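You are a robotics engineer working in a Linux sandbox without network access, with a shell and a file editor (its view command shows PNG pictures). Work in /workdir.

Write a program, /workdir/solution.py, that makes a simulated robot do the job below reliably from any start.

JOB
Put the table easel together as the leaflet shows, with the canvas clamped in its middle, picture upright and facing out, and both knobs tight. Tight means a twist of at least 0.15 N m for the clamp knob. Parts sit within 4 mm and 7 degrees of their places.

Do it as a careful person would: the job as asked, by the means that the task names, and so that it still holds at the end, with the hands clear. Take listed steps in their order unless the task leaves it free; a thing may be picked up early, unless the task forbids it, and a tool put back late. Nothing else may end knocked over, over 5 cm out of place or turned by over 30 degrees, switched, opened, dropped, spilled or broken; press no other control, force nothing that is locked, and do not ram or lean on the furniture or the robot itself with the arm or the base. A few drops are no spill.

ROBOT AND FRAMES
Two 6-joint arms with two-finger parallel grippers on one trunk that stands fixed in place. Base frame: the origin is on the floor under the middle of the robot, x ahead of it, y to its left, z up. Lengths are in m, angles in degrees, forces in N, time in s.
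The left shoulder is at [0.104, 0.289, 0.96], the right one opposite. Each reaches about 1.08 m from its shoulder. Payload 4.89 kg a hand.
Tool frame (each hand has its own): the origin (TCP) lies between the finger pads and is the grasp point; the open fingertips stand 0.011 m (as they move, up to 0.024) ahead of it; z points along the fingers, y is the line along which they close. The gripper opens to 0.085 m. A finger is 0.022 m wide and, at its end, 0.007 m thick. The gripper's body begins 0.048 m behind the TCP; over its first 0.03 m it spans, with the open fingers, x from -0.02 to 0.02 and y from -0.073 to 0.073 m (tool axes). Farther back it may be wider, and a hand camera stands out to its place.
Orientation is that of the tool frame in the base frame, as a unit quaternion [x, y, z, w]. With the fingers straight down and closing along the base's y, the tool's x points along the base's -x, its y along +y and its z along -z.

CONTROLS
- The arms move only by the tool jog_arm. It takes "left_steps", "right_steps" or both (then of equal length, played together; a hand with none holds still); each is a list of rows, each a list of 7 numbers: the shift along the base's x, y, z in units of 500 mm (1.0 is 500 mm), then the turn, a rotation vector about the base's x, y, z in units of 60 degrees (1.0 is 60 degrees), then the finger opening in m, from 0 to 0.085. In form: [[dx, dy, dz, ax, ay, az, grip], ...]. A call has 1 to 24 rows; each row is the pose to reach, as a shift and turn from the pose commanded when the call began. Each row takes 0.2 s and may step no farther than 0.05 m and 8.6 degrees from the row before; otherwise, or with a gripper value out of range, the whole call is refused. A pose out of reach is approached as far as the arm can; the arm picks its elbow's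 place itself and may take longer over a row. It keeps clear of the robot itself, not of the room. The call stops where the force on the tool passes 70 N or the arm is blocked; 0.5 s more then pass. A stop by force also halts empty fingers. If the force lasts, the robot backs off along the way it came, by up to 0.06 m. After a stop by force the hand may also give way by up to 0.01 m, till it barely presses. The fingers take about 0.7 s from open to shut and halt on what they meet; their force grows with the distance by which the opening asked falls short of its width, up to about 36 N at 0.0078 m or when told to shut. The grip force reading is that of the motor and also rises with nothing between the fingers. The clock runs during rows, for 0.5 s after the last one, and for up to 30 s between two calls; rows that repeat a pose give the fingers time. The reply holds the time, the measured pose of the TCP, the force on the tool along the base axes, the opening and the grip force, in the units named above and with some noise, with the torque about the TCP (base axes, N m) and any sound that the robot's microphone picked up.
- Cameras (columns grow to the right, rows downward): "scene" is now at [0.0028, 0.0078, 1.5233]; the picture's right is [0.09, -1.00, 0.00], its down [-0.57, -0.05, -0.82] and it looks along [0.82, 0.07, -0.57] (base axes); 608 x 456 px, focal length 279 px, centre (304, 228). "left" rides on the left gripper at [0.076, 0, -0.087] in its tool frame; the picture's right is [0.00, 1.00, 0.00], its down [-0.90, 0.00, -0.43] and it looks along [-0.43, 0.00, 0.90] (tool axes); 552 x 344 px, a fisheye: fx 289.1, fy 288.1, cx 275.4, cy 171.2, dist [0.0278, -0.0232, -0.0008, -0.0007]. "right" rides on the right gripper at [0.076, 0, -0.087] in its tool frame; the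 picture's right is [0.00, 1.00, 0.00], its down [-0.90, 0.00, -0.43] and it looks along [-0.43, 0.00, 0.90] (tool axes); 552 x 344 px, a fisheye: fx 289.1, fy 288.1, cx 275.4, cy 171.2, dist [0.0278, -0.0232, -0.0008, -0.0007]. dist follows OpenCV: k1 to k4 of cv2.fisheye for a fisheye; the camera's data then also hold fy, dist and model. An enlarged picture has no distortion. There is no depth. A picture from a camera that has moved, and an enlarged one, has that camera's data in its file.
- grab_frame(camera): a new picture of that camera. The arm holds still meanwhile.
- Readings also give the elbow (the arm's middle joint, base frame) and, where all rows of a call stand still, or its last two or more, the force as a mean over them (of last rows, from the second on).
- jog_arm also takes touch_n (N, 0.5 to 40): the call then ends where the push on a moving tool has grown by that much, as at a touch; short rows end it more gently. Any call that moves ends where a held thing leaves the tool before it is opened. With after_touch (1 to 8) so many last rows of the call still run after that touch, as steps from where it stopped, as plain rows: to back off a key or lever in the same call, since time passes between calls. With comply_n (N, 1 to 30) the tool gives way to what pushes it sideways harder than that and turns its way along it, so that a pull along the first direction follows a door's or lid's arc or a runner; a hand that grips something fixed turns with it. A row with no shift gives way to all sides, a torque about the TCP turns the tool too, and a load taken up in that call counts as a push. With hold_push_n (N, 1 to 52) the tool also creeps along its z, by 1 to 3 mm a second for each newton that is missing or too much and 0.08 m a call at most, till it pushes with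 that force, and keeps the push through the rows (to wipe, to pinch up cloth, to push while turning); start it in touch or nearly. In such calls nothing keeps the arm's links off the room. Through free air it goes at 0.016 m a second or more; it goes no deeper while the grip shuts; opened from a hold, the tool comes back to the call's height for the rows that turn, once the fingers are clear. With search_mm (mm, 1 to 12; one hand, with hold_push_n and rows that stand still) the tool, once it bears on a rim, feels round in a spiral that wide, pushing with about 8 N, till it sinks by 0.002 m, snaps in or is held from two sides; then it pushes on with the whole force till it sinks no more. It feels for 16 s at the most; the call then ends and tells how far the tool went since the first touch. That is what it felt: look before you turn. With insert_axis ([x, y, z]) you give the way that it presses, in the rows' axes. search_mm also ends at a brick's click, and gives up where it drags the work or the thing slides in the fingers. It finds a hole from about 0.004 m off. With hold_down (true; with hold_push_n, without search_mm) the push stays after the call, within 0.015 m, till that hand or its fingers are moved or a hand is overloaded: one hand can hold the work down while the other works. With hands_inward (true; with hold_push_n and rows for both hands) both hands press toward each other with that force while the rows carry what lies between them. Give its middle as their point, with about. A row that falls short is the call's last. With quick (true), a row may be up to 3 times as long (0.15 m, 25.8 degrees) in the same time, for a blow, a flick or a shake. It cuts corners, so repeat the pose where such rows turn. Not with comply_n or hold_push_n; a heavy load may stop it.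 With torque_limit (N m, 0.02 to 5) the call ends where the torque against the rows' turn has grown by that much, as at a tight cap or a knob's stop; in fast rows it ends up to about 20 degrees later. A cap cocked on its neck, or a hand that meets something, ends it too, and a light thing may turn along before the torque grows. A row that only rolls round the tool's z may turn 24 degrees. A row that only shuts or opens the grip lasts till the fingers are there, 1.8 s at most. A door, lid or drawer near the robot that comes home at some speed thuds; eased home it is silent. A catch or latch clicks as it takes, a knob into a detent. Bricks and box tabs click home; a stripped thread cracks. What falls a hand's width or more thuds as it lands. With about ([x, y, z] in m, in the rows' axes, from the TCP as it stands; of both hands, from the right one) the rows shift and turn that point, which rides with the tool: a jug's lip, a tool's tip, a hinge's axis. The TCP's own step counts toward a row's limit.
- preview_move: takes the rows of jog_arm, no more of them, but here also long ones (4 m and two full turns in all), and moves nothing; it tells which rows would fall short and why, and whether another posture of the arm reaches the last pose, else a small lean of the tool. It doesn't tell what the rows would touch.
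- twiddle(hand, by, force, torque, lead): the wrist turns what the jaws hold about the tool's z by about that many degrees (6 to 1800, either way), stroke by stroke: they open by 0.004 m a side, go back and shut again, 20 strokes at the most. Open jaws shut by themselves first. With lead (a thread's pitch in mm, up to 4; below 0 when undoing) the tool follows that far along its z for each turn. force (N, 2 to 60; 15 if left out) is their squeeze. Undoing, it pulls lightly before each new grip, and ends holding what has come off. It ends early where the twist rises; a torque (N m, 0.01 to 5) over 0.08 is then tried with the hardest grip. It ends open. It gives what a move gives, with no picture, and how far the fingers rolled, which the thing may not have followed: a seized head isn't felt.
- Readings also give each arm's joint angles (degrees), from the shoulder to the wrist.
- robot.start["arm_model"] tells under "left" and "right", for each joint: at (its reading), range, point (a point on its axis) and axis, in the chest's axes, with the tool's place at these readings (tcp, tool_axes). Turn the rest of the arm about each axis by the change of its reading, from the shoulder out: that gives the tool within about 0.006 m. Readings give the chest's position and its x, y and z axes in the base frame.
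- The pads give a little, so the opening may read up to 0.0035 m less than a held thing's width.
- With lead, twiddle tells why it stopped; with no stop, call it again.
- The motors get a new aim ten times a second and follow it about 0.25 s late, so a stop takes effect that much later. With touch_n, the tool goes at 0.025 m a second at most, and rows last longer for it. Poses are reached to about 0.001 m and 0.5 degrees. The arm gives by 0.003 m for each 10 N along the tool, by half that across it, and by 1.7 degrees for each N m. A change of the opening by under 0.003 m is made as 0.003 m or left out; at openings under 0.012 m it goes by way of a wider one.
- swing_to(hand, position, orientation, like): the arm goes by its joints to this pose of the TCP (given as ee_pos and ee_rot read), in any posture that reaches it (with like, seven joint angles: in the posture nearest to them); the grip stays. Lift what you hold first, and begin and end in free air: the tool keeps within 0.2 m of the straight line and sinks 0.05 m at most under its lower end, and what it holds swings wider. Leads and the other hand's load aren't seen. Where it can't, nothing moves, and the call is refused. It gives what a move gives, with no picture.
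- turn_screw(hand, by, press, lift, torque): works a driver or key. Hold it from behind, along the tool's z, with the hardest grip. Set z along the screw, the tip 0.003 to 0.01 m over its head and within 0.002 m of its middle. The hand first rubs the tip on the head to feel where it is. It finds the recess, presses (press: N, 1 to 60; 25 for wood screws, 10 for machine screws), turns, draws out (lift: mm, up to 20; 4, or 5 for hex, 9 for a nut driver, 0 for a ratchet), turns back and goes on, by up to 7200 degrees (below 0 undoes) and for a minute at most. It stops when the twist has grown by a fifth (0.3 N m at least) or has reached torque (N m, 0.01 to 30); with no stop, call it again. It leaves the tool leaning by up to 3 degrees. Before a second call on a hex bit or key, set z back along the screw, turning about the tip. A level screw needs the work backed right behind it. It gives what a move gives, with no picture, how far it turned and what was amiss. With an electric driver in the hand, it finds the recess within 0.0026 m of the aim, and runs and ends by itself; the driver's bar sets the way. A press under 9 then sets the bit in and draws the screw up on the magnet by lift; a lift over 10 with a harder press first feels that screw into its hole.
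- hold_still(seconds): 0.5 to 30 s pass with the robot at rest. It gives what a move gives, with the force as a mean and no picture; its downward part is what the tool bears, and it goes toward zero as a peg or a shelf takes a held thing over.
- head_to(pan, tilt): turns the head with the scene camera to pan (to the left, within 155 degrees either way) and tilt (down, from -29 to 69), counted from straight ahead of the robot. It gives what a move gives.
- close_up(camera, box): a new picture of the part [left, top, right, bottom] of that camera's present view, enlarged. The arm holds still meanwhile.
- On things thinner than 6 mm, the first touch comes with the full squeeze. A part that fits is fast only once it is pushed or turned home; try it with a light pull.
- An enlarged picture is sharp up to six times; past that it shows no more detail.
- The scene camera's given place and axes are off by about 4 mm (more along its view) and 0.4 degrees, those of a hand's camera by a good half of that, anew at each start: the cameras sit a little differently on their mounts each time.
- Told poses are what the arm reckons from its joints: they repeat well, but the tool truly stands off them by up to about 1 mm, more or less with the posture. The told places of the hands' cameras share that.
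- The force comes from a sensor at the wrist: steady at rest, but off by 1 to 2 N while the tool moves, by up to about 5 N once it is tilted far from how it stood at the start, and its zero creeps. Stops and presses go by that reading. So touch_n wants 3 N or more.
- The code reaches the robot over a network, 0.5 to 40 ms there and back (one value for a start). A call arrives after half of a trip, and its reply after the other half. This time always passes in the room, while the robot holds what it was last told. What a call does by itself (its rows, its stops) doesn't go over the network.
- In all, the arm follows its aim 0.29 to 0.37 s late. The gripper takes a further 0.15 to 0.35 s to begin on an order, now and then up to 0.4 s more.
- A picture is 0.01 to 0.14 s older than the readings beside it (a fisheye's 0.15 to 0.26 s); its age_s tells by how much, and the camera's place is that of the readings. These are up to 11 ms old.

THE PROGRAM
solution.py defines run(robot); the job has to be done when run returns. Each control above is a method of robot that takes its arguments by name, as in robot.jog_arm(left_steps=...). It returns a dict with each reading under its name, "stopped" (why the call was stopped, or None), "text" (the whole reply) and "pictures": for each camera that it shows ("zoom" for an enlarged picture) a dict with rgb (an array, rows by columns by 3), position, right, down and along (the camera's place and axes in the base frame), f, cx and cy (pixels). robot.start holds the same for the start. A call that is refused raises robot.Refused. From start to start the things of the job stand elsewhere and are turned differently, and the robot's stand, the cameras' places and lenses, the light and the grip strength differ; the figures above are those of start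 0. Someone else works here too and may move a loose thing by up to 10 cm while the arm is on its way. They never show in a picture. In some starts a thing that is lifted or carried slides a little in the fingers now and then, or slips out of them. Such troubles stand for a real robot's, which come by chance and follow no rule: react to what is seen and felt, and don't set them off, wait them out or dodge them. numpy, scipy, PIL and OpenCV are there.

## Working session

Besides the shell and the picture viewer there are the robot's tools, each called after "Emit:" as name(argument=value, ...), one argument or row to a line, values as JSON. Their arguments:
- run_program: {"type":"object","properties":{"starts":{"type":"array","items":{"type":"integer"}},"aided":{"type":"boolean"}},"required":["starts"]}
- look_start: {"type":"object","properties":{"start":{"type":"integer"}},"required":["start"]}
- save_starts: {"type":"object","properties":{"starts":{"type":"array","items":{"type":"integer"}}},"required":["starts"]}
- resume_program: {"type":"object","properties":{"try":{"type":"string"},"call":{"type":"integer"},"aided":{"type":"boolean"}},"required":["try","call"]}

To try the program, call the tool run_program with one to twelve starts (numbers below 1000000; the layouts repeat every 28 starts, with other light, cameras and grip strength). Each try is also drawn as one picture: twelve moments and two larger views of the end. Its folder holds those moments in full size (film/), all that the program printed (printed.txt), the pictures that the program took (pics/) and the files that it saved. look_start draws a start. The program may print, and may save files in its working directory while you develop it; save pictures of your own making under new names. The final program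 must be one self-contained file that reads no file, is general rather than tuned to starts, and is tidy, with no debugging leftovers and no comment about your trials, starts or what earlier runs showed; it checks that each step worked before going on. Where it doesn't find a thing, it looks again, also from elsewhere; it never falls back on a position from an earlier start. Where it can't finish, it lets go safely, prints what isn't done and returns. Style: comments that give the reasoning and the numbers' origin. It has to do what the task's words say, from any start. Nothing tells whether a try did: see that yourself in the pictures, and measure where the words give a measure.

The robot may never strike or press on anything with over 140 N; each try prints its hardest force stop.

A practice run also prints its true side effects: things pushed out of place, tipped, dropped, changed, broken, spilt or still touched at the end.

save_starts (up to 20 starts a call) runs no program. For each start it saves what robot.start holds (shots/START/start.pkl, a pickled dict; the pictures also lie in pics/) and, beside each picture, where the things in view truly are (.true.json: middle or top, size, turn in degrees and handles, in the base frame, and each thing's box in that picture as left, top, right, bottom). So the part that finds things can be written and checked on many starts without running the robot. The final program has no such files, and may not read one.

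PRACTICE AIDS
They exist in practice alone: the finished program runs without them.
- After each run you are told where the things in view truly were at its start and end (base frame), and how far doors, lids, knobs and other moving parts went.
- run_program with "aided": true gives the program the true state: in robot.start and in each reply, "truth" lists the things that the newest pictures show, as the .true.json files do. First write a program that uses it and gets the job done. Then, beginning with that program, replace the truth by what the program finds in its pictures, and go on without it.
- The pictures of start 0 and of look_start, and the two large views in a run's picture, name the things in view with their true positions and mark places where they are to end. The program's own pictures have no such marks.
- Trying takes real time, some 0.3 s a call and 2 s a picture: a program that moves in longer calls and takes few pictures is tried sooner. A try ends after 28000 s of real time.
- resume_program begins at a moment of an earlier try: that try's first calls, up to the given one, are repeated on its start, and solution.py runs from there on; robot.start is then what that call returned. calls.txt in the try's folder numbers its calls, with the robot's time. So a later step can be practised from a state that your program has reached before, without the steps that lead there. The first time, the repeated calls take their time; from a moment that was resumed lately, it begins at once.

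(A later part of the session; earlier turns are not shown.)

```bash
cd /workdir/dev && wc -l *.py && cat s0_head.py s1_shape.py
```

```text
   88 ba.py
   31 base0.py
    3 build.py
   59 dbg.py
   17 e1.py
   43 e2.py
   41 kin.py
   13 mont.py
   81 s0_head.py
  142 s1_shape.py
  146 s2_parts.py
   92 s3_arm.py
  215 s4_vision.py
  242 s5_rig.py
   87 s6_survey.py
  290 s7_handle.py
    9 t1.py
   44 t2.py
   13 tri.py
 1656 total
"""Puts the table easel together, in the order of its leaflet."""
import functools
import itertools

import cv2
import numpy as np
from scipy.spatial.distance import cdist
from scipy.spatial.transform import Rotation

MM = 0.001
X, Y, Z = np.eye(3)


# ---------------------------------------------------------------------------
# Poses (4 x 4 matrices, lengths in m, angles in degrees)
# ---------------------------------------------------------------------------

def unit(v):
    v = np.asarray(v, float)
    return v / np.linalg.norm(v, axis=-1, keepdims=True)


def pose(place=(0, 0, 0), axes=np.eye(3)):
    T = np.eye(4)
    T[:3, :3], T[:3, 3] = axes, place
    return T


def shift(x=0.0, y=0.0, z=0.0):
    """A shift given in mm."""
    return pose(np.array([x, y, z]) * MM)


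def turn(axis, degrees):
    return pose(axes=Rotation.from_rotvec(unit(axis) * degrees, degrees=True).as_matrix())


def frame(place, z, y):
    """The pose with this z axis whose y axis is nearest to y."""
    z = unit(z)
    y = unit(y - z * np.dot(y, z))
    return pose(place, np.column_stack([np.cross(y, z), y, z]))


def inv(T):
    return pose(-T[:3, :3].T @ T[:3, 3], T[:3, :3].T)


def apply(T, points):
    return np.asarray(points) @ T[:3, :3].T + T[:3, 3]


def moved(T, by):
    """T shifted along the axes that it is given in."""
    return pose(T[:3, 3] + by, T[:3, :3])


def twist(step):
    """A small motion: a shift and a rotation vector (radians)."""
    return pose(step[:3], Rotation.from_rotvec(step[3:]).as_matrix())


def rotation_between(A, B):
    """The rotation vector (degrees) that takes A's axes to B's."""
    return Rotation.from_matrix(B[:3, :3] @ A[:3, :3].T).as_rotvec(degrees=True)


def gap(A, B):
    """Distance (m) and angle (degrees) between two poses."""
    return np.linalg.norm(A[:3, 3] - B[:3, 3]), np.linalg.norm(rotation_between(A, B))


def between(A, B, share):
    spin = Rotation.from_rotvec(rotation_between(A, B) * share, degrees=True).as_matrix()
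    return pose(A[:3, 3] + share * (B[:3, 3] - A[:3, 3]), spin @ A[:3, :3])


def angle(a, b):
    return np.degrees(np.arccos(np.clip(unit(a) @ unit(b), -1, 1)))


# ---------------------------------------------------------------------------
# Shapes: solids (for collisions and for what hides what) and edges (to be seen)
# ---------------------------------------------------------------------------

class Shape:
    """A rigid thing made of boxes and cylinders. Its builders take mm."""

    def __init__(self):
        self.boxes, self.cylinders = [], []     # (pose, half sizes); cylinders run along z
        self.points, self.tangents = np.zeros((0, 3)), np.zeros((0, 3))

    def _edge(self, points, tangents, at):
        self.points = np.vstack([self.points, apply(at, points * MM)])
        self.tangents = np.vstack([self.tangents, tangents @ at[:3, :3].T])

    def line(self, a, b, at=np.eye(4)):
        """Edge points 1 mm apart; the last millimetre at a corner is left out."""
        a, b = np.array(a, float), np.array(b, float)
        length = np.linalg.norm(b - a)
        share = np.linspace(1, length - 1, max(2, round(length) - 1))[:, None] / length
        self._edge(a + share * (b - a), np.tile(unit(b - a), (len(share), 1)), at)
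        return self

    def rect(self, xs, ys, z, at=np.eye(4)):
        for x in xs:
            self.line((x, ys[0], z), (x, ys[1], z), at)
        for y in ys:
            self.line((xs[0], y, z), (xs[1], y, z), at)
        return self

    def ring(self, radius, z, at=np.eye(4)):
        a = np.linspace(0, 2 * np.pi, max(40, round(6 * radius)), endpoint=False)
        self._edge(np.column_stack([radius * np.cos(a), radius * np.sin(a), 0 * a + z]),
                   np.column_stack([-np.sin(a), np.cos(a), 0 * a]), at)
        return self

    def box(self, xs, ys, zs, at=np.eye(4), edges=True):
        span = np.array([xs, ys, zs], float)
        self.boxes.append((at @ shift(*span.mean(1)), np.ptp(span, axis=1) / 2 * MM))
        if edges:
            for z in zs:
                self.rect(xs, ys, z, at)
            for x, y in itertools.product(xs, ys):
                self.line((x, y, zs[0]), (x, y, zs[1]), at)
        return self

    def cylinder(self, radius, zs, rims=(0, 1)):
        half = np.array([radius, radius, (zs[1] - zs[0]) / 2]) * MM
        self.cylinders.append((shift(z=np.mean(zs)), half))
        for end in rims:
            self.ring(radius, zs[end])
        return self

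    def edges(self, eye):
        """Edge points and tangents, with the cylinders' outlines as seen from eye."""
        points, tangents = [self.points], [self.tangents]
        for at, (radius, _, half) in self.cylinders:
            bearing = np.arctan2(eye[1], eye[0])
            spread = np.arccos(min(1, radius / max(np.hypot(eye[0], eye[1]), 1e-6)))
            z = at[2, 3] + np.arange(-half + MM, half - 0.5 * MM, 0.7 * MM)
            for a in (bearing - spread, bearing + spread):
                points.append(np.column_stack([0 * z + radius * np.cos(a),
                                               0 * z + radius * np.sin(a), z]))
                tangents.append(np.tile(Z, (len(z), 1)))
        return np.vstack(points), np.vstack(tangents)

    def hides(self, eye, points):
        """Which of the points (own frame) this shape hides from eye."""
        hidden = np.zeros(len(points), bool)
        for round_, solids in ((False, self.boxes), (True, self.cylinders)):
            for at, half in solids:
                half = half - 0.3 * MM          # so that a solid's own near edges stay in sight
                start = apply(inv(at), eye)
                way = apply(inv(at), points) - start + 1e-12
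                ends = np.sort([(-half - start) / way, (half - start) / way], axis=0)
                enter, leave = ends[0].max(1), ends[1].min(1)
                if round_:
                    a, b = (way[:, :2] ** 2).sum(1), way[:, :2] @ start[:2]
                    root = b * b - a * (start[:2] @ start[:2] - half[0] ** 2)
                    root = np.sqrt(np.maximum(root, 0))
                    enter = np.maximum(enter, (-b - root) / a)
                    leave = np.minimum(leave, (-b + root) / a)
                hidden |= (enter < leave) & (enter < 1) & (leave > 0)
        return hidden

    def balls(self):
        """Balls (x, y, z, radius) that fill the shape, to stand for it while it is carried."""
        balls = []
        for at, half in self.boxes + self.cylinders:
            radius = min(half.min(), 20 * MM)
            steps = [np.linspace(radius - h, h - radius, int((h - radius) / (5 * MM) + 1.9))
                     for h in half]
            centres = apply(at, list(itertools.product(*steps)))
            balls.append(np.column_stack([centres, np.full(len(centres), radius)]))
        return np.vstack(balls)

    def corners(self):
        signs = np.array(list(itertools.product((-1, 1), repeat=3)))
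        return np.vstack([apply(at, signs * half) for at, half in self.boxes + self.cylinders])


class Solids:
    """Placed shapes, stacked so that many balls can be tested against them at once."""

    def __init__(self, placed):
        solids = [(T @ at, half, round_) for shape, T in placed
                  for round_, group in ((False, shape.boxes), (True, shape.cylinders))
                  for at, half in group]
        self.into = np.array([inv(at)[:3] for at, _, _ in solids])
        self.half = np.array([half for _, half, _ in solids])
        self.round = np.array([round_ for _, _, round_ in solids])

    def distances(self, balls):
        """For each ball the distance to the nearest solid; negative where they overlap."""
        local = np.abs(self.into[:, :, :3] @ balls[:, :3].T + self.into[:, :, 3:])
        local[self.round, 0] = np.hypot(local[self.round, 0], local[self.round, 1])
        local[self.round, 1] = 0
        out = local - self.half[:, :, None]
        distance = np.sqrt((np.maximum(out, 0) ** 2).sum(1)) + np.minimum(out.max(1), 0)
        return distance.min(0) - balls[:, 3]

    def clearance(self, balls):
        return self.distances(balls).min()


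def placed_balls(T, balls):
    return np.column_stack([apply(T, balls[:, :3]), balls[:, 3]])


def ball_clearance(a, b):
    return (cdist(a[:, :3], b[:, :3]) - a[:, 3:] - b[:, 3]).min()


def balls_hide(balls, eye, points):
    """Which of the points the balls hide from eye. A camera's own housing hides nothing."""
    centres = balls[:, :3] - eye
    length = np.linalg.norm(points - eye, axis=1)[:, None]
    along = (points - eye) / length @ centres.T
    across = (centres ** 2).sum(1) - along ** 2
    return ((across < balls[:, 3] ** 2) & (along > 15 * MM) & (along < length)).any(1)
```

```bash
cd /workdir/dev && cat s2_parts.py s3_arm.py
```

```text
# ---------------------------------------------------------------------------
# The kit and its table. All sizes are in mm, measured by triangulation in
# enlarged pictures. Each part is drawn as it sits in the easel: x to the back,
# y to the left, z up along the uprights.
# ---------------------------------------------------------------------------

BOARD_HEIGHT = 0.742                        # the parts board's top over the floor, m
TABLE = -12                                 # the table's top, from the board's top
SPAN = 55                                   # from the easel's middle to each upright
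BLOCK = shift(51.6, 0, 65.3) @ turn(Y, 10)  # top of the base's leaning block, between its sockets
CUP_RECESS = shift(-22.2, 0, 21)            # middle of the recess's rim in the base
SOCKET_DEPTH = 40
UPRIGHT_LENGTH, STUD_END, PEG_HOLE = 274.2, 300, 78
BAR = 16                                    # thickness of the ledge and the clamp without the lip
CANVAS_HEIGHT, RAIL_THICKNESS, KNOB_HEIGHT, CUP_HEIGHT = 130, 12, 16, 42
ALONG_HOLE = turn(Y, -90)                   # turns a z axis to point out of an upright's front


class Pinch:
    """Two opposite faces that the pads can take.

    at: their middle, with y from one face to the other; size: their extent along at's x and z.
    """

    def __init__(self, width, at, size):
        self.width, self.at, self.size = width * MM, at, np.array(size) * MM


def box_pinch(axis, xs, ys, zs):
    span = np.array([xs, ys, zs], float)
    at = shift(*span.mean(1)) @ (turn(Z, 90), np.eye(4), turn(X, 90))[axis]
    size = np.abs(at[:3, :3].T @ np.ptp(span, axis=1))
    return Pinch(size[1], at, size[[0, 2]])


def round_pinches(radius, zs, by_ends):
    """A cylinder is taken across any diameter, on a strip 4 mm wide, or by its two ends."""
    middle, length = shift(z=np.mean(zs)), zs[1] - zs[0]
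    pinches = [Pinch(2 * radius, middle @ turn(Z, a), (4, length)) for a in range(0, 180, 15)]
    if by_ends:
        pinches.append(Pinch(by_ends, shift(z=zs[1] - by_ends / 2) @ turn(X, 90), (radius, radius)))
    return pinches


class Kind:
    """A sort of part: its shape, where it can be taken, and the turns that leave it the same."""

    def __init__(self, name, shape, pinches=(), turns=(0,)):
        self.name, self.shape, self.pinches = name, shape, pinches
        self.twins = [turn(Z, a) for a in turns]
        self.round = len(turns) > 2
        self.corners, self.balls = shape.corners(), shape.balls()
        self.middle = (self.corners.min(0) + self.corners.max(0)) / 2
        self.solids = Solids([(shape, np.eye(4))])


def bar_with_lip(name, half_length, plain, lipped, lip):
    """The ledge and the clamp: a bar with two slots and a lip along its front.

    plain, lipped and lip are the heights of its two faces and of the lip's edge.
    """
    front, inner, back, ys = -32.5, -25.7, 16.1, (-half_length, half_length)
    shape = Shape().box((front, back), ys, (0, BAR), edges=False)
    shape.box((front, inner), ys, sorted((plain, lip)), edges=False)
    profile = [(front, plain), (back, plain), (back, lipped), (inner, lipped), (inner, lip),
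               (front, lip)]
    for (x, z), (next_x, next_z) in zip(profile, profile[1:] + profile[:1]):
        shape.line((x, ys[0], z), (x, ys[1], z))
        for y in ys:
            shape.line((x, y, z), (next_x, y, next_z))
    for y, z in itertools.product((-SPAN, SPAN), (0, BAR)):
        shape.rect((-7.9, 7.9), (y - 11.9, y + 11.9), z)
    return Kind(name, shape, [box_pinch(0, (front, back), ys, (0, BAR)),
                              box_pinch(2, (front, inner), ys, sorted((plain, lip))),
                              box_pinch(2, (inner + 3, back), ys, (0, BAR))])


def kinds():
    any_turn = range(0, 360, 15)

    board = Shape().box((-160, 160), (-410, 410), (TABLE, 0))
    board.box((-135, -105), (-75, 75), (0, 28))                     # holder of the pegs
    board.box((9.3, 24.7), (-320, -220), (0, 7))                    # batten for the clamp
    for xs in ((88.5, 100.2), (119.8, 131.5)):                      # rack of the canvas
        board.box(xs, (-330, -230), (0, 22))
    for x in (-75, 75):                                             # battens under the uprights
        board.box((x - 6, x + 6), (125, 225), (0, 8))

    base = Shape().box((-52.1, 124.7), (-94.9, 94.9), (1, 21))
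    base.box((-18, 18), (-84.9, 84.9), (-50, 0), BLOCK).ring(20.5, 0, CUP_RECESS)
    for y in (-SPAN, SPAN):
        base.rect((-7.15, 7.15), (y - 11.2, y + 11.2), 0, BLOCK)

    wood = (-6.9, 6.9), (-10.9, 10.9), (0, UPRIGHT_LENGTH)
    upright = Shape().box(*wood).cylinder(3, (UPRIGHT_LENGTH, STUD_END), rims=(1,))
    for face in (-6.9, 6.9):
        upright.ring(3.7, face, shift(z=PEG_HOLE) @ ALONG_HOLE)

    peg = Shape().cylinder(7, (0, 20)).cylinder(3.5, (-18, 0), rims=())
    peg.cylinder(2.2, (-20, -18), rims=(0,))

    bar = (-11, 11), (-75, 75), (0, RAIL_THICKNESS)
    rail = Shape().box(*bar)
    for y, z in itertools.product((-SPAN, SPAN), (0, RAIL_THICKNESS)):
        rail.ring(3.75, z, shift(y=y))

    sheet = (-8, 8), (-80, 80), (0, CANVAS_HEIGHT)
    knob = Shape().cylinder(13.8, (4, KNOB_HEIGHT)).cylinder(8, (0, 4), rims=(0,))
    knob.ring(3.2, KNOB_HEIGHT).ring(3.2, 0)
    return (Kind("board", board), Kind("base", base),
            Kind("upright", upright, [box_pinch(axis, *wood) for axis in (1, 0)], (0, 180)),
            Kind("peg", peg, round_pinches(7, (0, 20), None), any_turn),
            bar_with_lip("ledge", 100, 0, BAR, 23),
            Kind("canvas", Shape().box(*sheet), [box_pinch(0, *sheet)]),
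            bar_with_lip("clamp", 78, BAR, 0, -7),
            Kind("top rail", rail, [box_pinch(axis, *bar) for axis in (0, 2)], (0, 180)),
            Kind("knob", knob, round_pinches(13.8, (4, KNOB_HEIGHT), KNOB_HEIGHT), any_turn),
            Kind("cup", Shape().cylinder(20, (0, CUP_HEIGHT)),
                 round_pinches(20, (0, CUP_HEIGHT), CUP_HEIGHT), any_turn))


BOARD, BASE, UPRIGHT, PEG, LEDGE, CANVAS, CLAMP, RAIL, KNOB, CUP = kinds()

# Where the board's holders present the parts, from the middle of its top. These
# are first guesses: each part is looked at before it is taken.
PRESENTED = [(BASE, shift()),
             (UPRIGHT, shift(-150, 145, 15) @ turn(Y, 90)),
             (UPRIGHT, shift(-150, 205, 15) @ turn(Y, 90)),
             (PEG, shift(-120, -50, 26)), (PEG, shift(-120, 50, 26)),
             (LEDGE, shift(-30, 284.3) @ turn(Z, 90)),
             (CANVAS, shift(110, -280)),
             (RAIL, shift(-30, 365) @ turn(Z, 90))]

# What else stands about the board and is to be kept clear of.
ROOM = Shape()
ROOM.box((-187, 385), (-1300, 450), (-80, TABLE), edges=False)              # table
ROOM.box((380, 600), (-1300, 1300), (-80, 1200), edges=False)               # wall
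ROOM.box((-900, 385), (480, 1300), (-80, 60), edges=False)                  # side table, laden
for leaflet_ys in ((5, 440), (-1260, -820)):                                # leaning leaflets
    ROOM.box((0, 15), leaflet_ys, (0, 310), shift(166, 0, TABLE) @ turn(Y, 27), edges=False)
ROOM.box((-162, 162), (-1300, -433), (TABLE, 1), edges=False)               # the other kit's board
ROOM.box((-42, -18), (-500, -472), (0, 46), edges=False)                    # ... and its parts
ROOM.box((48, 92), (-510, -442), (0, 72), edges=False)
ROOM.box((-135, 95), (-1300, -534), (0, 102), edges=False)


# ---------------------------------------------------------------------------
# The arms: lengths from robot.start["arm_model"], outlines from pictures of one
# hand taken by the other. Joint angles are the six that move, in degrees.
# ---------------------------------------------------------------------------

OTHER = {"left": "right", "right": "left"}
SIDE = {"left": 1, "right": -1}
UPPER_ARM, FOREARM, WRIST_OUT, WRIST_ON, WRIST_TO_TCP = 0.425, 0.392, 0.134, 0.100, 0.242
WIDE_OPEN = 0.085
# The joints' ranges, less a reserve; the elbow never quite straight, the wrist never flipped.
JOINT_LOW = np.array([-80, -40, 13, -40, 12, -171])
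JOINT_HIGH = np.array([80, 100, 155, 255, 165, 171])


def arm_root(hand):
    return np.array([0.06, SIDE[hand] * 0.42, 0.96])


def solve_arm(hand, T):
    """Joint angles for tool poses (..., 4, 4); NaN where the arm can't take the pose."""
    side, x, z = SIDE[hand], T[..., :3, 0], T[..., :3, 2]
    wrist = T[..., :3, 3] - WRIST_TO_TCP * z - arm_root(hand)
    with np.errstate(invalid="ignore"):
        heading = (np.arctan2(wrist[..., 1], wrist[..., 0])
                   + side * np.arcsin(WRIST_OUT / np.hypot(wrist[..., 0], wrist[..., 1])))
        ahead = np.stack([np.cos(heading), np.sin(heading), 0 * heading], -1)
        q5 = np.arccos(-side * (z * np.cross(Z, ahead)).sum(-1))
        pitch = np.arctan2((z * ahead).sum(-1), z[..., 2]) - np.pi / 2
        link = np.sin(pitch)[..., None] * ahead + np.cos(pitch)[..., None] * Z
        far, high = ((wrist - WRIST_ON * link) * ahead).sum(-1), (wrist - WRIST_ON * link)[..., 2]
        q3 = np.arccos((far ** 2 + high ** 2 - UPPER_ARM ** 2 - FOREARM ** 2)
                       / (2 * UPPER_ARM * FOREARM))
    q2 = np.arctan2(far, high) - np.arctan2(FOREARM * np.sin(q3), UPPER_ARM + FOREARM * np.cos(q3))
    q4 = (q2 + q3 + np.pi / 2 - pitch + 1.3) % (2 * np.pi) - 1.3
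    q6 = -side * np.arctan2((x * np.cross(link, z)).sum(-1), -(x * link).sum(-1))
    q = np.degrees(np.stack([-side * heading, q2, q3, q4, q5, q6], -1))
    return np.where(((q >= JOINT_LOW) & (q <= JOINT_HIGH)).all(-1, keepdims=True), q, np.nan)


def strain(q):
    """Grows as joints near their ends or a singular posture; infinite out of reach."""
    reserve = np.minimum(q - JOINT_LOW, JOINT_HIGH - q)
    return np.nan_to_num((np.maximum(0, 1 - reserve / 25) ** 2).sum(-1), nan=np.inf)


def arm_at(hand, q):
    """The tool's pose at these joint angles, and balls round the links with 5 mm to spare."""
    side = SIDE[hand]
    q1, q2, q3, q4, q5, q6 = np.radians(q)
    ahead = np.array([np.cos(q1), -side * np.sin(q1), 0])
    inward = np.array([-np.sin(q1), -side * np.cos(q1), 0])

    def leaning(from_vertical):
        return np.sin(from_vertical) * ahead + np.cos(from_vertical) * Z

    link = leaning(q2 + q3 - q4 + np.pi / 2)
    elbow = arm_root(hand) + UPPER_ARM * leaning(q2)
    forearm_end = elbow + FOREARM * leaning(q2 + q3)
    corner = forearm_end + WRIST_OUT * inward
    wrist = corner + WRIST_ON * link
    z = np.sin(q5) * leaning(q2 + q3 - q4 + np.pi) + np.cos(q5) * inward
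    x = -np.cos(q6) * link + side * np.sin(q6) * np.cross(z, link)
    capsules = [(arm_root(hand) + 0.138 * inward, elbow + 0.138 * inward, 0.068, 6),
                (elbow, forearm_end, 0.052, 10),
                (forearm_end - 0.02 * inward, corner, 0.047, 5),
                (corner - 0.025 * link, wrist, 0.047, 4),
                (wrist - 0.025 * z, wrist + 0.08 * z, 0.045, 4)]
    balls = np.vstack([np.linspace([*a, radius], [*b, radius], n) for a, b, radius, n in capsules])
    return pose(wrist + WRIST_TO_TCP * z, np.column_stack([x, np.cross(z, x), z])), balls


def fingertip(opening):
    """How far the fingertips stand ahead of the TCP: they swing on links 57 mm long."""
    return 0.011 + 0.055 * (np.sqrt(1 - (opening / 0.1143 - 0.0876) ** 2) - 0.755)


@functools.lru_cache(maxsize=None)
def hand_balls(opening):
    """Balls that fill the gripper and its camera at this opening, in the tool's frame."""
    tip, half, share = fingertip(opening) / MM, opening / 2 / MM, opening / WIDE_OPEN
    finger = [(x, half + 3.5, tip - z, 3.5) for x in (-7.5, 0, 7.5) for z in (3.5, 11, 18, 26, 34)]
    finger += [(x, half + y, tip - 1.2, 1.2) for x in (-9.8, 9.8) for y in (1.2, 5.8)]
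    finger += [(x, half + 8.5, tip - z, 5.5) for x in (-3, 3) for z in (12, 21, 30)]
    for x in (-1, 1):
        finger += list(np.linspace((7 * x, half + 15 + 8 * share, tip - 48, 9),
                                   (8 * x, 60 + 5 * share, -72 - 18 * share, 10), 5))
        finger += list(np.linspace((11 * x, half + 8, tip - 45, 7), (13 * x, 14, -78, 7), 4))
    body = [(0, 0, -69, 20), (0, 24, -88, 22), (0, -24, -88, 22), (0, 0, -132, 41), (0, 0, -155, 41),
            (82, 0, -105, 20), (55, 0, -119, 10), (-44, 8, -103, 18), (-44, -8, -103, 18)]
    return np.vstack([finger, np.array(finger) * (1, -1, 1, 1), body]) * MM
```

```bash
cd /workdir/dev && cat s4_vision.py s6_survey.py
```

```text
# ---------------------------------------------------------------------------
# Seeing: the edges of the known shapes are fitted to enlarged pictures
# ---------------------------------------------------------------------------

class Thing:
    """A part in the room. While a hand holds it, grasp is the tool's pose in the part's frame."""

    def __init__(self, kind, place=None):
        self.kind, self.place = kind, place
        self.hand = self.grasp = self.pinch = None
        self.fitted = False

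    def middle(self):
        return apply(self.place, self.kind.middle)

    def corners(self):
        return apply(self.place, self.kind.corners)


def camera_pose(picture):
    axes = np.column_stack([picture["right"], picture["down"], picture["along"]])
    return pose(picture["position"], Rotation.from_matrix(axes).as_matrix())


class View:
    """An enlarged (hence undistorted) picture, and where the robot's own body was in it."""

    def __init__(self, camera, picture, correction, robot_balls):
        self.camera, self.robot_balls = camera, robot_balls
        self.place = camera_pose(picture) @ correction
        self.focal = picture["f"]
        self.centre = np.array([picture["cx"], picture["cy"]]) - 0.5
        self.rgb = np.asarray(picture["rgb"])[..., :3].astype(np.float32)
        # The root makes edges in shade count about as much as edges in the light.
        self.tones = cv2.GaussianBlur(np.sqrt(self.rgb + 8), (0, 0), 0.8)
        self.size = np.array(self.rgb.shape[1::-1])
        step = self.tones[:, 2:] - self.tones[:, :-2]
        self.grain = max(0.03, np.median(np.linalg.norm(step, axis=2)))

    def project(self, points):
        """Pixels and depths of points."""
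        local = apply(inv(self.place), points)
        depth = np.maximum(local[..., 2], 1e-4)
        return local[..., :2] / depth[..., None] * self.focal + self.centre, depth

    def shows(self, points, things):
        """Which of the points are in the picture and hidden by neither robot nor things."""
        pixels, depth = self.project(points)
        shown = (depth > 0.03) & (pixels > 4).all(1) & (pixels < self.size - 5).all(1)
        shown[shown] = in_sight(self.place[:3, 3], points[shown], things, self.robot_balls)
        return shown

    def sample(self, image, pixels):
        pixels = pixels.astype(np.float32)
        return cv2.remap(image, pixels[..., 0], pixels[..., 1], cv2.INTER_LINEAR,
                         borderMode=cv2.BORDER_REPLICATE)


def in_sight(eye, points, things, robot_balls):
    free = ~balls_hide(robot_balls, eye, points)
    for thing in things:
        if free.any():
            back = inv(thing.place)
            free[free] = ~thing.kind.shape.hides(apply(back, eye), apply(back, points[free]))
    return free


class Doubt:
    """How far some things, or the cameras of some views, may be off.

    mm and degrees are standard deviations along and about the axes of `about`
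    (for cameras: their own). The fit finds step, in units of these.
    """

    def __init__(self, members, mm, degrees, about=None):
        self.members = members
        self.sigma = np.r_[np.ones(3) * mm * MM, np.ones(3) * np.radians(degrees)]
        self.step = np.zeros(6)
        self.slight = np.max(mm) <= 0.5 and np.max(degrees) <= 0.3      # needs no search
        self.of_camera = isinstance(members[0], View)
        if about is None and not self.of_camera:
            about = pose(members[0].middle())
        self.about = about

    def motion(self):
        return twist(self.step * self.sigma)

    def advance(self, step):
        before = inv(self.motion())
        self.step = self.step + step
        for member in self.members:
            if self.of_camera:
                member.place = member.place @ before @ self.motion()
            else:
                member.place = self.about @ self.motion() @ before @ inv(self.about) @ member.place

    def effect(self, view, thing, points, slopes):
        """Pixels by which a unit step moves the thing's edge points across their edges."""
        if (view if self.of_camera else thing) not in self.members:
            return np.zeros((len(points), 6))
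        about, sign = (view.place, -1) if self.of_camera else (self.about, 1)
        slopes = slopes @ about[:3, :3]
        return sign * np.hstack([slopes, np.cross(apply(inv(about), points), slopes)]) * self.sigma


class Marks:
    """For the visible edge points of things: the picture's edges that lie across from them."""

    PER_POINT = 4

    def __init__(self, views, things, world, doubts, spread):
        found = [self.of(view, thing, world, doubts, spread) for view in views for thing in things]
        found = [columns for columns in found if columns]
        empty = [np.zeros((0, n)) for n in (6 * len(doubts), self.PER_POINT, self.PER_POINT, 1)]
        self.effect, self.offset, self.weight, self.per_mm = map(np.vstack, zip(empty, *found))

    def of(self, view, thing, world, doubts, spread):
        points, tangents = thing.kind.shape.edges(apply(inv(thing.place), view.place[:3, 3]))
        points, tangents = apply(thing.place, points), tangents @ thing.place[:3, :3].T
        pixels, depth = view.project(points)
        run = view.project(points + tangents * MM)[0] - pixels
        length = np.linalg.norm(run, axis=1)
        # About one point for each 5 px of edge.
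        keep = np.diff(np.cumsum(np.minimum(length / 5, 1)) // 1, prepend=0) > 0
        keep[keep] = view.shows(points[keep], world)
        if not keep.any():
            return None
        points, pixels, depth, run = points[keep], pixels[keep], depth[keep], unit(run[keep])
        across = run[:, ::-1] * (1, -1)
        slopes = np.column_stack([across * view.focal, -((pixels - view.centre) * across).sum(1)])
        slopes = slopes / depth[:, None] @ view.place[:3, :3].T
        effect = np.hstack([doubt.effect(view, thing, points, slopes) for doubt in doubts]
                           + [np.zeros((len(points), 0))])

        reach = np.clip(spread * np.linalg.norm(effect, axis=1), 0, 60)[:, None] + 5
        offsets = np.arange(-int(reach.max()) - 2, int(reach.max()) + 3.0)
        line = pixels[:, None] + offsets[:, None] * across[:, None]
        tones = sum(view.sample(view.tones, line + aside * run[:, None]) for aside in (-2, 0, 2)) / 3
        change = np.linalg.norm(tones[:, 2:] - tones[:, :-2], axis=2)
        before, at, after = change[:, :-2], change[:, 1:-1], change[:, 2:]
        # Peaks of the change, placed between pixels by a parabola. The faint halo
        # that sharpening leaves beside a strong edge is no edge of its own.
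        offset = offsets[2:-2] + 0.5 * (before - after) / np.minimum(before - 2 * at + after, -1e-6)
        nearby = cv2.dilate(at, np.ones((1, 7), np.uint8))
        peak = (at >= before) & (at > after) & (at > 0.3 * nearby) & (np.abs(offsets[2:-2]) <= reach)
        weight = np.where(peak, at ** 2 / (at ** 2 + (3 * view.grain) ** 2), 0)
        best = np.argsort(-weight * np.sqrt(at) / (1 + (offset / reach) ** 2), 1)[:, :self.PER_POINT]
        return (effect, np.take_along_axis(offset, best, 1), np.take_along_axis(weight, best, 1),
                (view.focal * MM / depth)[:, None])

    def nearness(self, moves, blur):
        """How well each edge point, moved by so many pixels, meets each of its marks."""
        return self.weight * np.exp(-0.5 * ((self.offset - moves[..., None]) / blur) ** 2)

    def refine(self, step, so_far, blur):
        """One round of least squares on the nearest marks, held back by the doubts' sizes."""
        near = self.nearness(self.effect @ step, blur)
        target = np.take_along_axis(self.offset, near.argmax(1)[:, None], 1)[:, 0]
        # Neighbouring points share their errors, so each counts as if it were 1.5 px unsure.
        weighted = self.effect * near.max(1)[:, None] / 1.5 ** 2
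        return np.linalg.solve(weighted.T @ self.effect + np.eye(len(step)),
                               weighted.T @ target - so_far)

    def search(self, so_far):
        """The step that fits best among many that are drawn within the doubt."""
        blur = max(2.0, 0.2 * np.median(np.linalg.norm(self.effect, axis=1)))
        random = np.random.default_rng(0)
        steps = random.normal(size=(1200, len(so_far))) * random.uniform(0.2, 1.5, (1200, 1))
        some = slice(None, None, 1 + len(self.effect) // 300)
        misses = self.offset[some] - (steps @ self.effect[some].T)[..., None]
        scores = (self.weight[some] / (1 + (misses / blur) ** 2)).max(2).sum(1)
        results = []
        for step in [0 * so_far, *steps[np.argsort(-scores)[:12]]]:
            for width in np.geomspace(1.5 * blur, 1.2, 8):
                step = self.refine(step, so_far, width)
            score = self.nearness(self.effect @ step, 1.2).max(1).sum()
            results.append((score - 0.5 * ((step + so_far) ** 2).sum(), step))
        return max(results, key=lambda result: result[0])[1]


def fit(views, things, world, doubts):
    """Moves the doubts' members until the things' edges lie on the pictures' edges.

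    The doubts are first searched one by one, in their order, then refined together.
    A camera is searched on the things whose own search isn't still to come.
    """
    loose = [thing for doubt in doubts if not doubt.of_camera and not doubt.slight
             for thing in doubt.members]
    for doubt in doubts:
        if doubt.slight:
            continue
        if doubt.of_camera:
            marks = Marks(doubt.members, [t for t in things if t not in loose], world, [doubt], 3)
        else:
            marks = Marks(views, doubt.members, world, [doubt], 3)
            loose = [thing for thing in loose if thing not in doubt.members]
        if len(marks.effect) >= 10:
            doubt.advance(marks.search(doubt.step))
    for blurs in ((4, 3, 2.5, 2), (2, 1.5, 1.2, 1, 1)):
        marks = Marks(views, things, world, doubts, 0.3)
        so_far = np.concatenate([doubt.step for doubt in doubts])
        step = 0 * so_far
        for blur in blurs:
            step = marks.refine(step, so_far, blur)
        for doubt, part in zip(doubts, step.reshape(-1, 6)):
            doubt.advance(part)


def support(views, thing, world):
    """The share of the thing's visible edge points that the pictures bear out, and their number."""
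    marks = Marks(views, [thing], world, [], 0)
    near = marks.nearness(np.zeros(len(marks.offset)), np.maximum(1.2, 0.4 * marks.per_mm))
    return (near.max(1).mean() if len(near) else 0.0), len(near)


# ---------------------------------------------------------------------------
# Finding the board and calibrating the cameras on it
# ---------------------------------------------------------------------------

def plan_view(view, centre, half_size, height, cell):
    """The picture laid on a level plane: colours on a grid of cells, rows along x."""
    xs, ys = (np.arange(-half, half, cell) + middle for half, middle in zip(half_size, centre))
    grid = np.stack([*np.meshgrid(xs, ys, indexing="ij"), np.full((len(xs), len(ys)), height)], -1)
    pixels, _ = view.project(grid)
    inside = ((pixels > 0) & (pixels < view.size - 1)).all(-1)
    return grid, view.sample(view.rgb, pixels), inside


def guess_board(view):
    """The board's pose, roughly, from the pattern of beech-coloured parts on it."""
    cell = 4 * MM
    grid, colours, inside = plan_view(view, (0.85, 0.2), (0.5, 0.8), BOARD_HEIGHT + 0.018, cell)
    warmth = np.where(inside, np.log((colours[..., 0] + 8) / (colours[..., 2] + 8)), 0)
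    spots = np.mgrid[-0.2:0.2:cell, -0.45:0.45:cell].transpose(1, 2, 0)
    wood = Solids([(BOARD.shape, shift())] + [(kind.shape, at) for kind, at in PRESENTED
                                              if kind is not CANVAS])
    flat = np.column_stack([spots.reshape(-1, 2), np.tile((0.01, 0), (spots[..., 0].size, 1))])
    pattern = (wood.distances(flat) < 0).reshape(spots.shape[:2]).astype(np.float32)
    matches = []
    for yaw in np.arange(-30, 30.1, 2):
        spin = cv2.getRotationMatrix2D((pattern.shape[1] / 2, pattern.shape[0] / 2), yaw, 1)
        scores = cv2.matchTemplate(warmth.astype(np.float32),
                                   cv2.warpAffine(pattern, spin, pattern.shape[::-1]),
                                   cv2.TM_CCOEFF_NORMED)
        row, column = np.unravel_index(scores.argmax(), scores.shape)
        matches.append((scores.max(), yaw, *(grid[row, column, :2] - spots[0, 0])))
    _, yaw, x, y = max(matches)
    return pose((x, y, BOARD_HEIGHT)) @ turn(Z, yaw)


def find_board(rig):
    """Sets the board and the parts in its holders, as the head camera sees them."""
    parts = [Thing(kind) for kind, _ in PRESENTED]
    fixed = [rig.board, *parts]
    table = np.array(list(itertools.product((0.6, 1.1), (-0.3, 0.65), (BOARD_HEIGHT,))))
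    for pan, tilt in ((10, 42), (-10, 35), (30, 50)):
        rig.reading = rig.robot.head_to(pan=pan, tilt=tilt)
        rig.reading = rig.robot.hold_still(seconds=0.5)
        rig.head = camera_pose(rig.robot.grab_frame(camera="scene")["pictures"]["scene"])
        view = rig.snap("scene", table)
        rig.board.place = guess_board(view)
        for part, (_, at) in zip(parts, PRESENTED):
            part.place = rig.board.place @ at
        fit([view], fixed, fixed, [Doubt(fixed, (8, 8, 4), (0.3, 0.3, 1.5), rig.board.place)])
        if support([view], parts[0], fixed)[0] > 0.4:
            rig.things = parts
            return
    raise Setback("the parts board wasn't found")


def calibrate(rig):
    """Finds how each camera really sits, and with that the true places of board and parts.

    A camera's offset turns with the hand while the board stays, so views from
    several sides and rolls tell the two apart.
    """
    board, fixed = rig.board, rig.seen()
    shots = {"left": [((-30, 290, 10), (0.5, 0, -1), Y), ((-20, 130, 20), (0.4, -0.8, -1), X),
                      ((0, 0, 30), (1, -0.3, -0.7), -Z), ((0, 30, 30), (0.5, -0.3, -1), Y)],
             "right": [((0, -20, 30), (0.7, 1, -1), -X), ((-10, -20, 30), (1, 0.4, -0.7), Y),
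                       ((50, -260, 30), (1, 0, -0.8), Z), ((50, -260, 30), (0.5, 0.2, -1), Y)]}
    views = {}
    for hand, wanted in shots.items():
        views[hand] = []
        for spot, direction, roll in wanted:
            spot = apply(board.place, np.array(spot) * MM)
            rig.watch(hand, cube(spot, 5), direction, (0.28, 0.31), roll)
            views[hand].append(rig.snap(hand, spot + (cube(0 * spot, 95) * (1, 1, 0.3))))
        rig.park(hand)
    views["scene"] = [rig.snap("scene", apply(board.place, cube(0 * Z, 1) * (150, 250, 30)))]
    every = sum(views.values(), [])
    mounts = {camera: Doubt(views[camera], *((5, 0.5) if camera == "scene" else (3, 0.3)))
              for camera in views}
    doubts = [Doubt(fixed, (6, 6, 4), (0.15, 0.15, 0.7), board.place), *mounts.values(),
              *(Doubt([view], 0.5, 0.04) for view in every)]
    for _ in range(2):
        fit(every, fixed, fixed, doubts)
    for camera, doubt in mounts.items():
        rig.correction[camera] = rig.correction[camera] @ doubt.motion()
    return every
```

```bash
cd /workdir/dev && cat s5_rig.py
```

```text
# ---------------------------------------------------------------------------
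# The robot: moving clear of everything, and taking pictures
# ---------------------------------------------------------------------------

class Setback(Exception):
    """A step went wrong; it can be tried afresh."""


class Lost(Setback):
    """A part is no longer in the fingers."""


def in_order(costs, most):
    """Indices of the lowest finite costs."""
    return [i for i in np.argsort(costs)[:most] if np.isfinite(costs[i])]


class Rig:
    """The robot and what it knows of the things around it."""

    def __init__(self, robot):
        self.robot, self.reading = robot, robot.start
        self.lenses = robot.start["pictures"]
        self.aim = {hand: self.tool(hand) for hand in SIDE}
        self.opening = {hand: WIDE_OPEN for hand in SIDE}
        self.mount = {hand: inv(self.tool(hand)) @ camera_pose(self.lenses[hand]) for hand in SIDE}
        self.head = camera_pose(self.lenses["scene"])
        self.correction = {camera: np.eye(4) for camera in self.lenses}
        self.board, self.things = Thing(BOARD), []
        self.random = np.random.default_rng(0)

    # -- readings --

    def tool(self, hand):
        axes = Rotation.from_quat(self.reading[hand + "_ee_rot"]).as_matrix()
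        return pose(self.reading[hand + "_ee_pos"], axes)

    def joints(self, hand):
        return np.delete(self.reading[hand + "_joint angles"], 2)   # the third doesn't move

    def width(self, hand):
        return min(WIDE_OPEN, max(0, round(self.reading[hand + "_grip_width"], 3)))

    def force(self, hand):
        return np.array(self.reading[hand + "_force"])

    def held(self, hand):
        return next((thing for thing in self.things if thing.hand == hand), None)

    def seen(self):
        """All things whose place is known."""
        return [thing for thing in [self.board, *self.things] if thing.place is not None]

    # -- what is in the way --

    def solids(self, but=()):
        return Solids([(ROOM, self.board.place)]
                      + [(thing.kind.shape, thing.place) for thing in self.seen()
                         if not thing.hand and thing not in but])

    def body(self, hand, q=None, opening=None, load=True):
        """Balls round an arm with its hand and load, as it stands or at the joint angles q."""
        tool, links = arm_at(hand, self.joints(hand) if q is None else q)
        tool = self.tool(hand) if q is None else tool
        balls = [links, placed_balls(tool, hand_balls(opening or self.width(hand)))]
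        thing = self.held(hand)
        if thing and load:
            balls.append(placed_balls(tool @ inv(thing.grasp.tool), thing.kind.balls))
        return np.vstack(balls)

    def room_for(self, hand):
        """A function that tells how much room the arm has at given joint angles."""
        solids, other = self.solids(), self.body(OTHER[hand])

        def room(q):
            balls = self.body(hand, q)
            return min(solids.clearance(balls), ball_clearance(balls, other))
        return room

    # -- moving --

    def play(self, hand, poses, **options):
        """Sends tool poses as rows. Returns why the robot stopped, if it did."""
        for first in range(0, len(poses), 24):
            start, rows = self.aim[hand], poses[first:first + 24]
            steps = [[*((T - start)[:3, 3] / 0.5).tolist(), *(rotation_between(start, T) / 60).tolist(),
                      float(self.opening[hand])] for T in rows]
            self.aim[hand] = rows[-1]
            self.note(hand, self.robot.jog_arm(**{hand + "_steps": steps}, **options))
            if self.reading["stopped"]:
                break
        return self.reading["stopped"]

    def note(self, hand, reading):
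        self.reading = reading
        if reading["stopped"]:
            self.aim[hand] = self.tool(hand)
        for thing in self.things:
            if thing.hand:
                thing.place = self.tool(thing.hand) @ inv(thing.grasp.tool)
                # The pads give by up to 3.5 mm; fingers that close farther are empty.
                if self.width(thing.hand) < thing.grasp.pinch.width - 9 * MM:
                    thing.hand = None
                    raise Lost(thing)

    def line(self, hand, goal, pace=20, rest=2, **options):
        """Moves straight from the last aim, by so many mm a row, then rests for some rows."""
        distance, degrees = gap(self.aim[hand], goal)
        count = max(1, int(np.ceil(max(distance / (pace * MM), degrees / min(7, max(1, pace / 2))))))
        poses = [between(self.aim[hand], goal, (k + 1) / count) for k in range(count)]
        return self.play(hand, poses + [goal] * rest, **options)

    def glide(self, hand, goal, pace=20, **options):
        """A straight move that ends in free air, where the reading is the best aim to go on from."""
        stopped = self.line(hand, goal, pace, **options)
        self.aim[hand] = self.tool(hand)
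        return stopped

    def set_fingers(self, hand, opening):
        self.opening[hand] = min(opening, WIDE_OPEN)
        self.play(hand, [self.aim[hand]])

    def travel(self, hand, goal):
        """Goes to a pose along a way on which arm and load keep clear of everything."""
        start, end = self.joints(hand), solve_arm(hand, goal)
        if np.isnan(end).any():
            raise Setback(f"the {hand} arm can't reach a pose")
        way = self.plan(hand, start, end)
        pace = 30 if self.held(hand) else 42
        for a, b in zip(way, way[1:]):
            fine = [arm_at(hand, q)[0] for q in np.linspace(a, b, 9)]
            distance, degrees = np.max([gap(A, B) for A, B in zip(fine, fine[1:])], axis=0) * 8
            count = int(max(distance / (pace * MM), degrees / 7, np.abs(b - a).max() / 8)) + 1
            poses = [arm_at(hand, q)[0] for q in np.linspace(a, b, count + 1)[1:]]
            if b is end:
                poses[-1:] = [goal] * 3
            if self.play(hand, poses):
                raise Setback(f"the {hand} arm was stopped on its way")
        self.aim[hand] = self.tool(hand)
        if gap(self.tool(hand), goal)[0] > 5 * MM:
            raise Setback(f"the {hand} arm fell short")

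    def plan(self, hand, start, end):
        """Joint angles to pass through: straight if that is free, else by random stations."""
        room = self.room_for(hand)
        sweep = np.array([1, 1, 0.65, 0.35, 0.3, 0.2]) * np.radians(1)  # m a degree, at the most
        tight = [(q, min(room(q), 20 * MM) - 2 * MM) for q in (start, end)]

        def free(a, b):
            # 20 mm of room is wanted, since the arm cuts corners; near an end, what that end has.
            length, gone = np.abs(b - a) @ sweep + 1e-9, 0
            while gone < length:
                q = a + (b - a) * gone / length
                wanted = min(20 * MM, *(has + 0.08 * np.abs(q - at) @ sweep for at, has in tight))
                spare = room(q) - wanted
                if spare < 0:
                    return False
                gone += spare + 8 * MM
            return True

        if free(start, end):
            return [start, end]
        trees = [[start]], [[end]]
        for attempt in range(600):
            spread = 6 + attempt / 8
            station = (start + (end - start) * self.random.uniform(-0.1, 1.1)
                       + self.random.normal(size=6) * spread * (0.6, 0.7, 1, 1.3, 1, 1.3))
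            station = np.clip(station, JOINT_LOW, JOINT_HIGH)
            if room(station) < 25 * MM:
                continue
            joined = []
            for tree in trees:
                near = sorted(tree, key=lambda way: np.abs(way[-1] - station) @ sweep + 0.1 * len(way))
                joined.append(next((way for way in near[:3] if free(way[-1], station)), None))
                if joined[-1]:
                    tree.append(joined[-1] + [station])
            if all(joined):
                return joined[0] + [station] + joined[1][::-1]
        raise Setback(f"no free way for the {hand} arm")

    def park(self, hand):
        """Fingers down, beside the robot and out of the head camera's view of the board."""
        self.travel(hand, frame((0.47, SIDE[hand] * 0.5, 1.08), -Z, Y))

    # -- looking --

    def camera_place(self, camera):
        return self.head if camera == "scene" else self.tool(camera) @ self.mount[camera]

    def snap(self, camera, points):
        """An enlarged picture of the part of the camera's view that holds these points."""
        lens = self.lenses[camera]
        local = apply(inv(self.camera_place(camera)), points)
        aside = np.hypot(local[:, 0], local[:, 1]) + 1e-9
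        off_axis = np.minimum(np.arctan2(aside, local[:, 2]), 1.0)
        radius = off_axis if lens.get("model") == "fisheye" else np.tan(off_axis)
        pixels = local[:, :2] * (lens["f"] * radius / aside)[:, None] + (lens["cx"], lens["cy"])
        size = np.array(lens["rgb"].shape[1::-1])
        half = np.maximum(np.ptp(pixels, axis=0) / 2 + 4, size / 12)    # six times at the most
        middle = np.clip((pixels.min(0) + pixels.max(0)) / 2, size / 12, size - size / 12)
        box = np.r_[np.maximum(middle - half, 0), np.minimum(middle + half, size)]
        reply = self.robot.close_up(camera=camera, box=[int(edge) for edge in box])
        balls = np.vstack([self.body(hand, load=False) for hand in SIDE])
        balls[:, 3] += 2 * MM
        return View(camera, reply["pictures"]["zoom"], self.correction[camera], balls)

    def watch(self, hand, points, direction, distances=(0.17, 0.21, 0.26), roll=None, avoid=None):
        """Puts a hand's camera where it sees the points, looking about along direction."""
        count, middle = 4000, np.mean(points, axis=0)
        along = unit(unit(direction) + self.random.normal(size=(count, 3))
                     * self.random.uniform(0, 0.6, (count, 1)))
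        right = unit(np.cross(along, self.random.normal(size=(count, 3))))
        distance = self.random.choice(distances, count)
        cameras = np.tile(np.eye(4), (count, 1, 1))
        cameras[:, :3] = np.stack([right, np.cross(along, right), along,
                                   middle - along * distance[:, None]], -1)
        # The points are to show 8 degrees over the picture's middle, clear of the fingers.
        tools = cameras @ turn(X, -8) @ inv(self.mount[hand])
        q = solve_arm(hand, tools)
        costs = (strain(q) + 12 * (1 - along @ unit(direction)) + 3 * distance
                 + np.abs(np.nan_to_num(q) - self.joints(hand)).sum(1) / 600)
        if roll is not None:
            costs += 2 * (1 - right @ unit(roll))
        room, other = self.room_for(hand), self.body(OTHER[hand], load=False)
        choices = []
        for i in in_order(costs, 400):
            if room(q[i]) > 20 * MM and (avoid is None
                                         or ball_clearance(self.body(hand, q[i]), avoid) > 20 * MM):
                shown = in_sight(cameras[i, :3, 3], points, self.seen(), other).mean()
                choices.append((costs[i] - 6 * shown, i))
                if len(choices) == 25:
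                    break
        if not choices:
            raise Setback(f"no place for the {hand} camera")
        self.travel(hand, tools[min(choices)[1]])


def cube(middle, mm):
    """The corners of a cube that reaches so far each way from middle."""
    return middle + np.array(list(itertools.product((-mm, mm), repeat=3))) * MM
```

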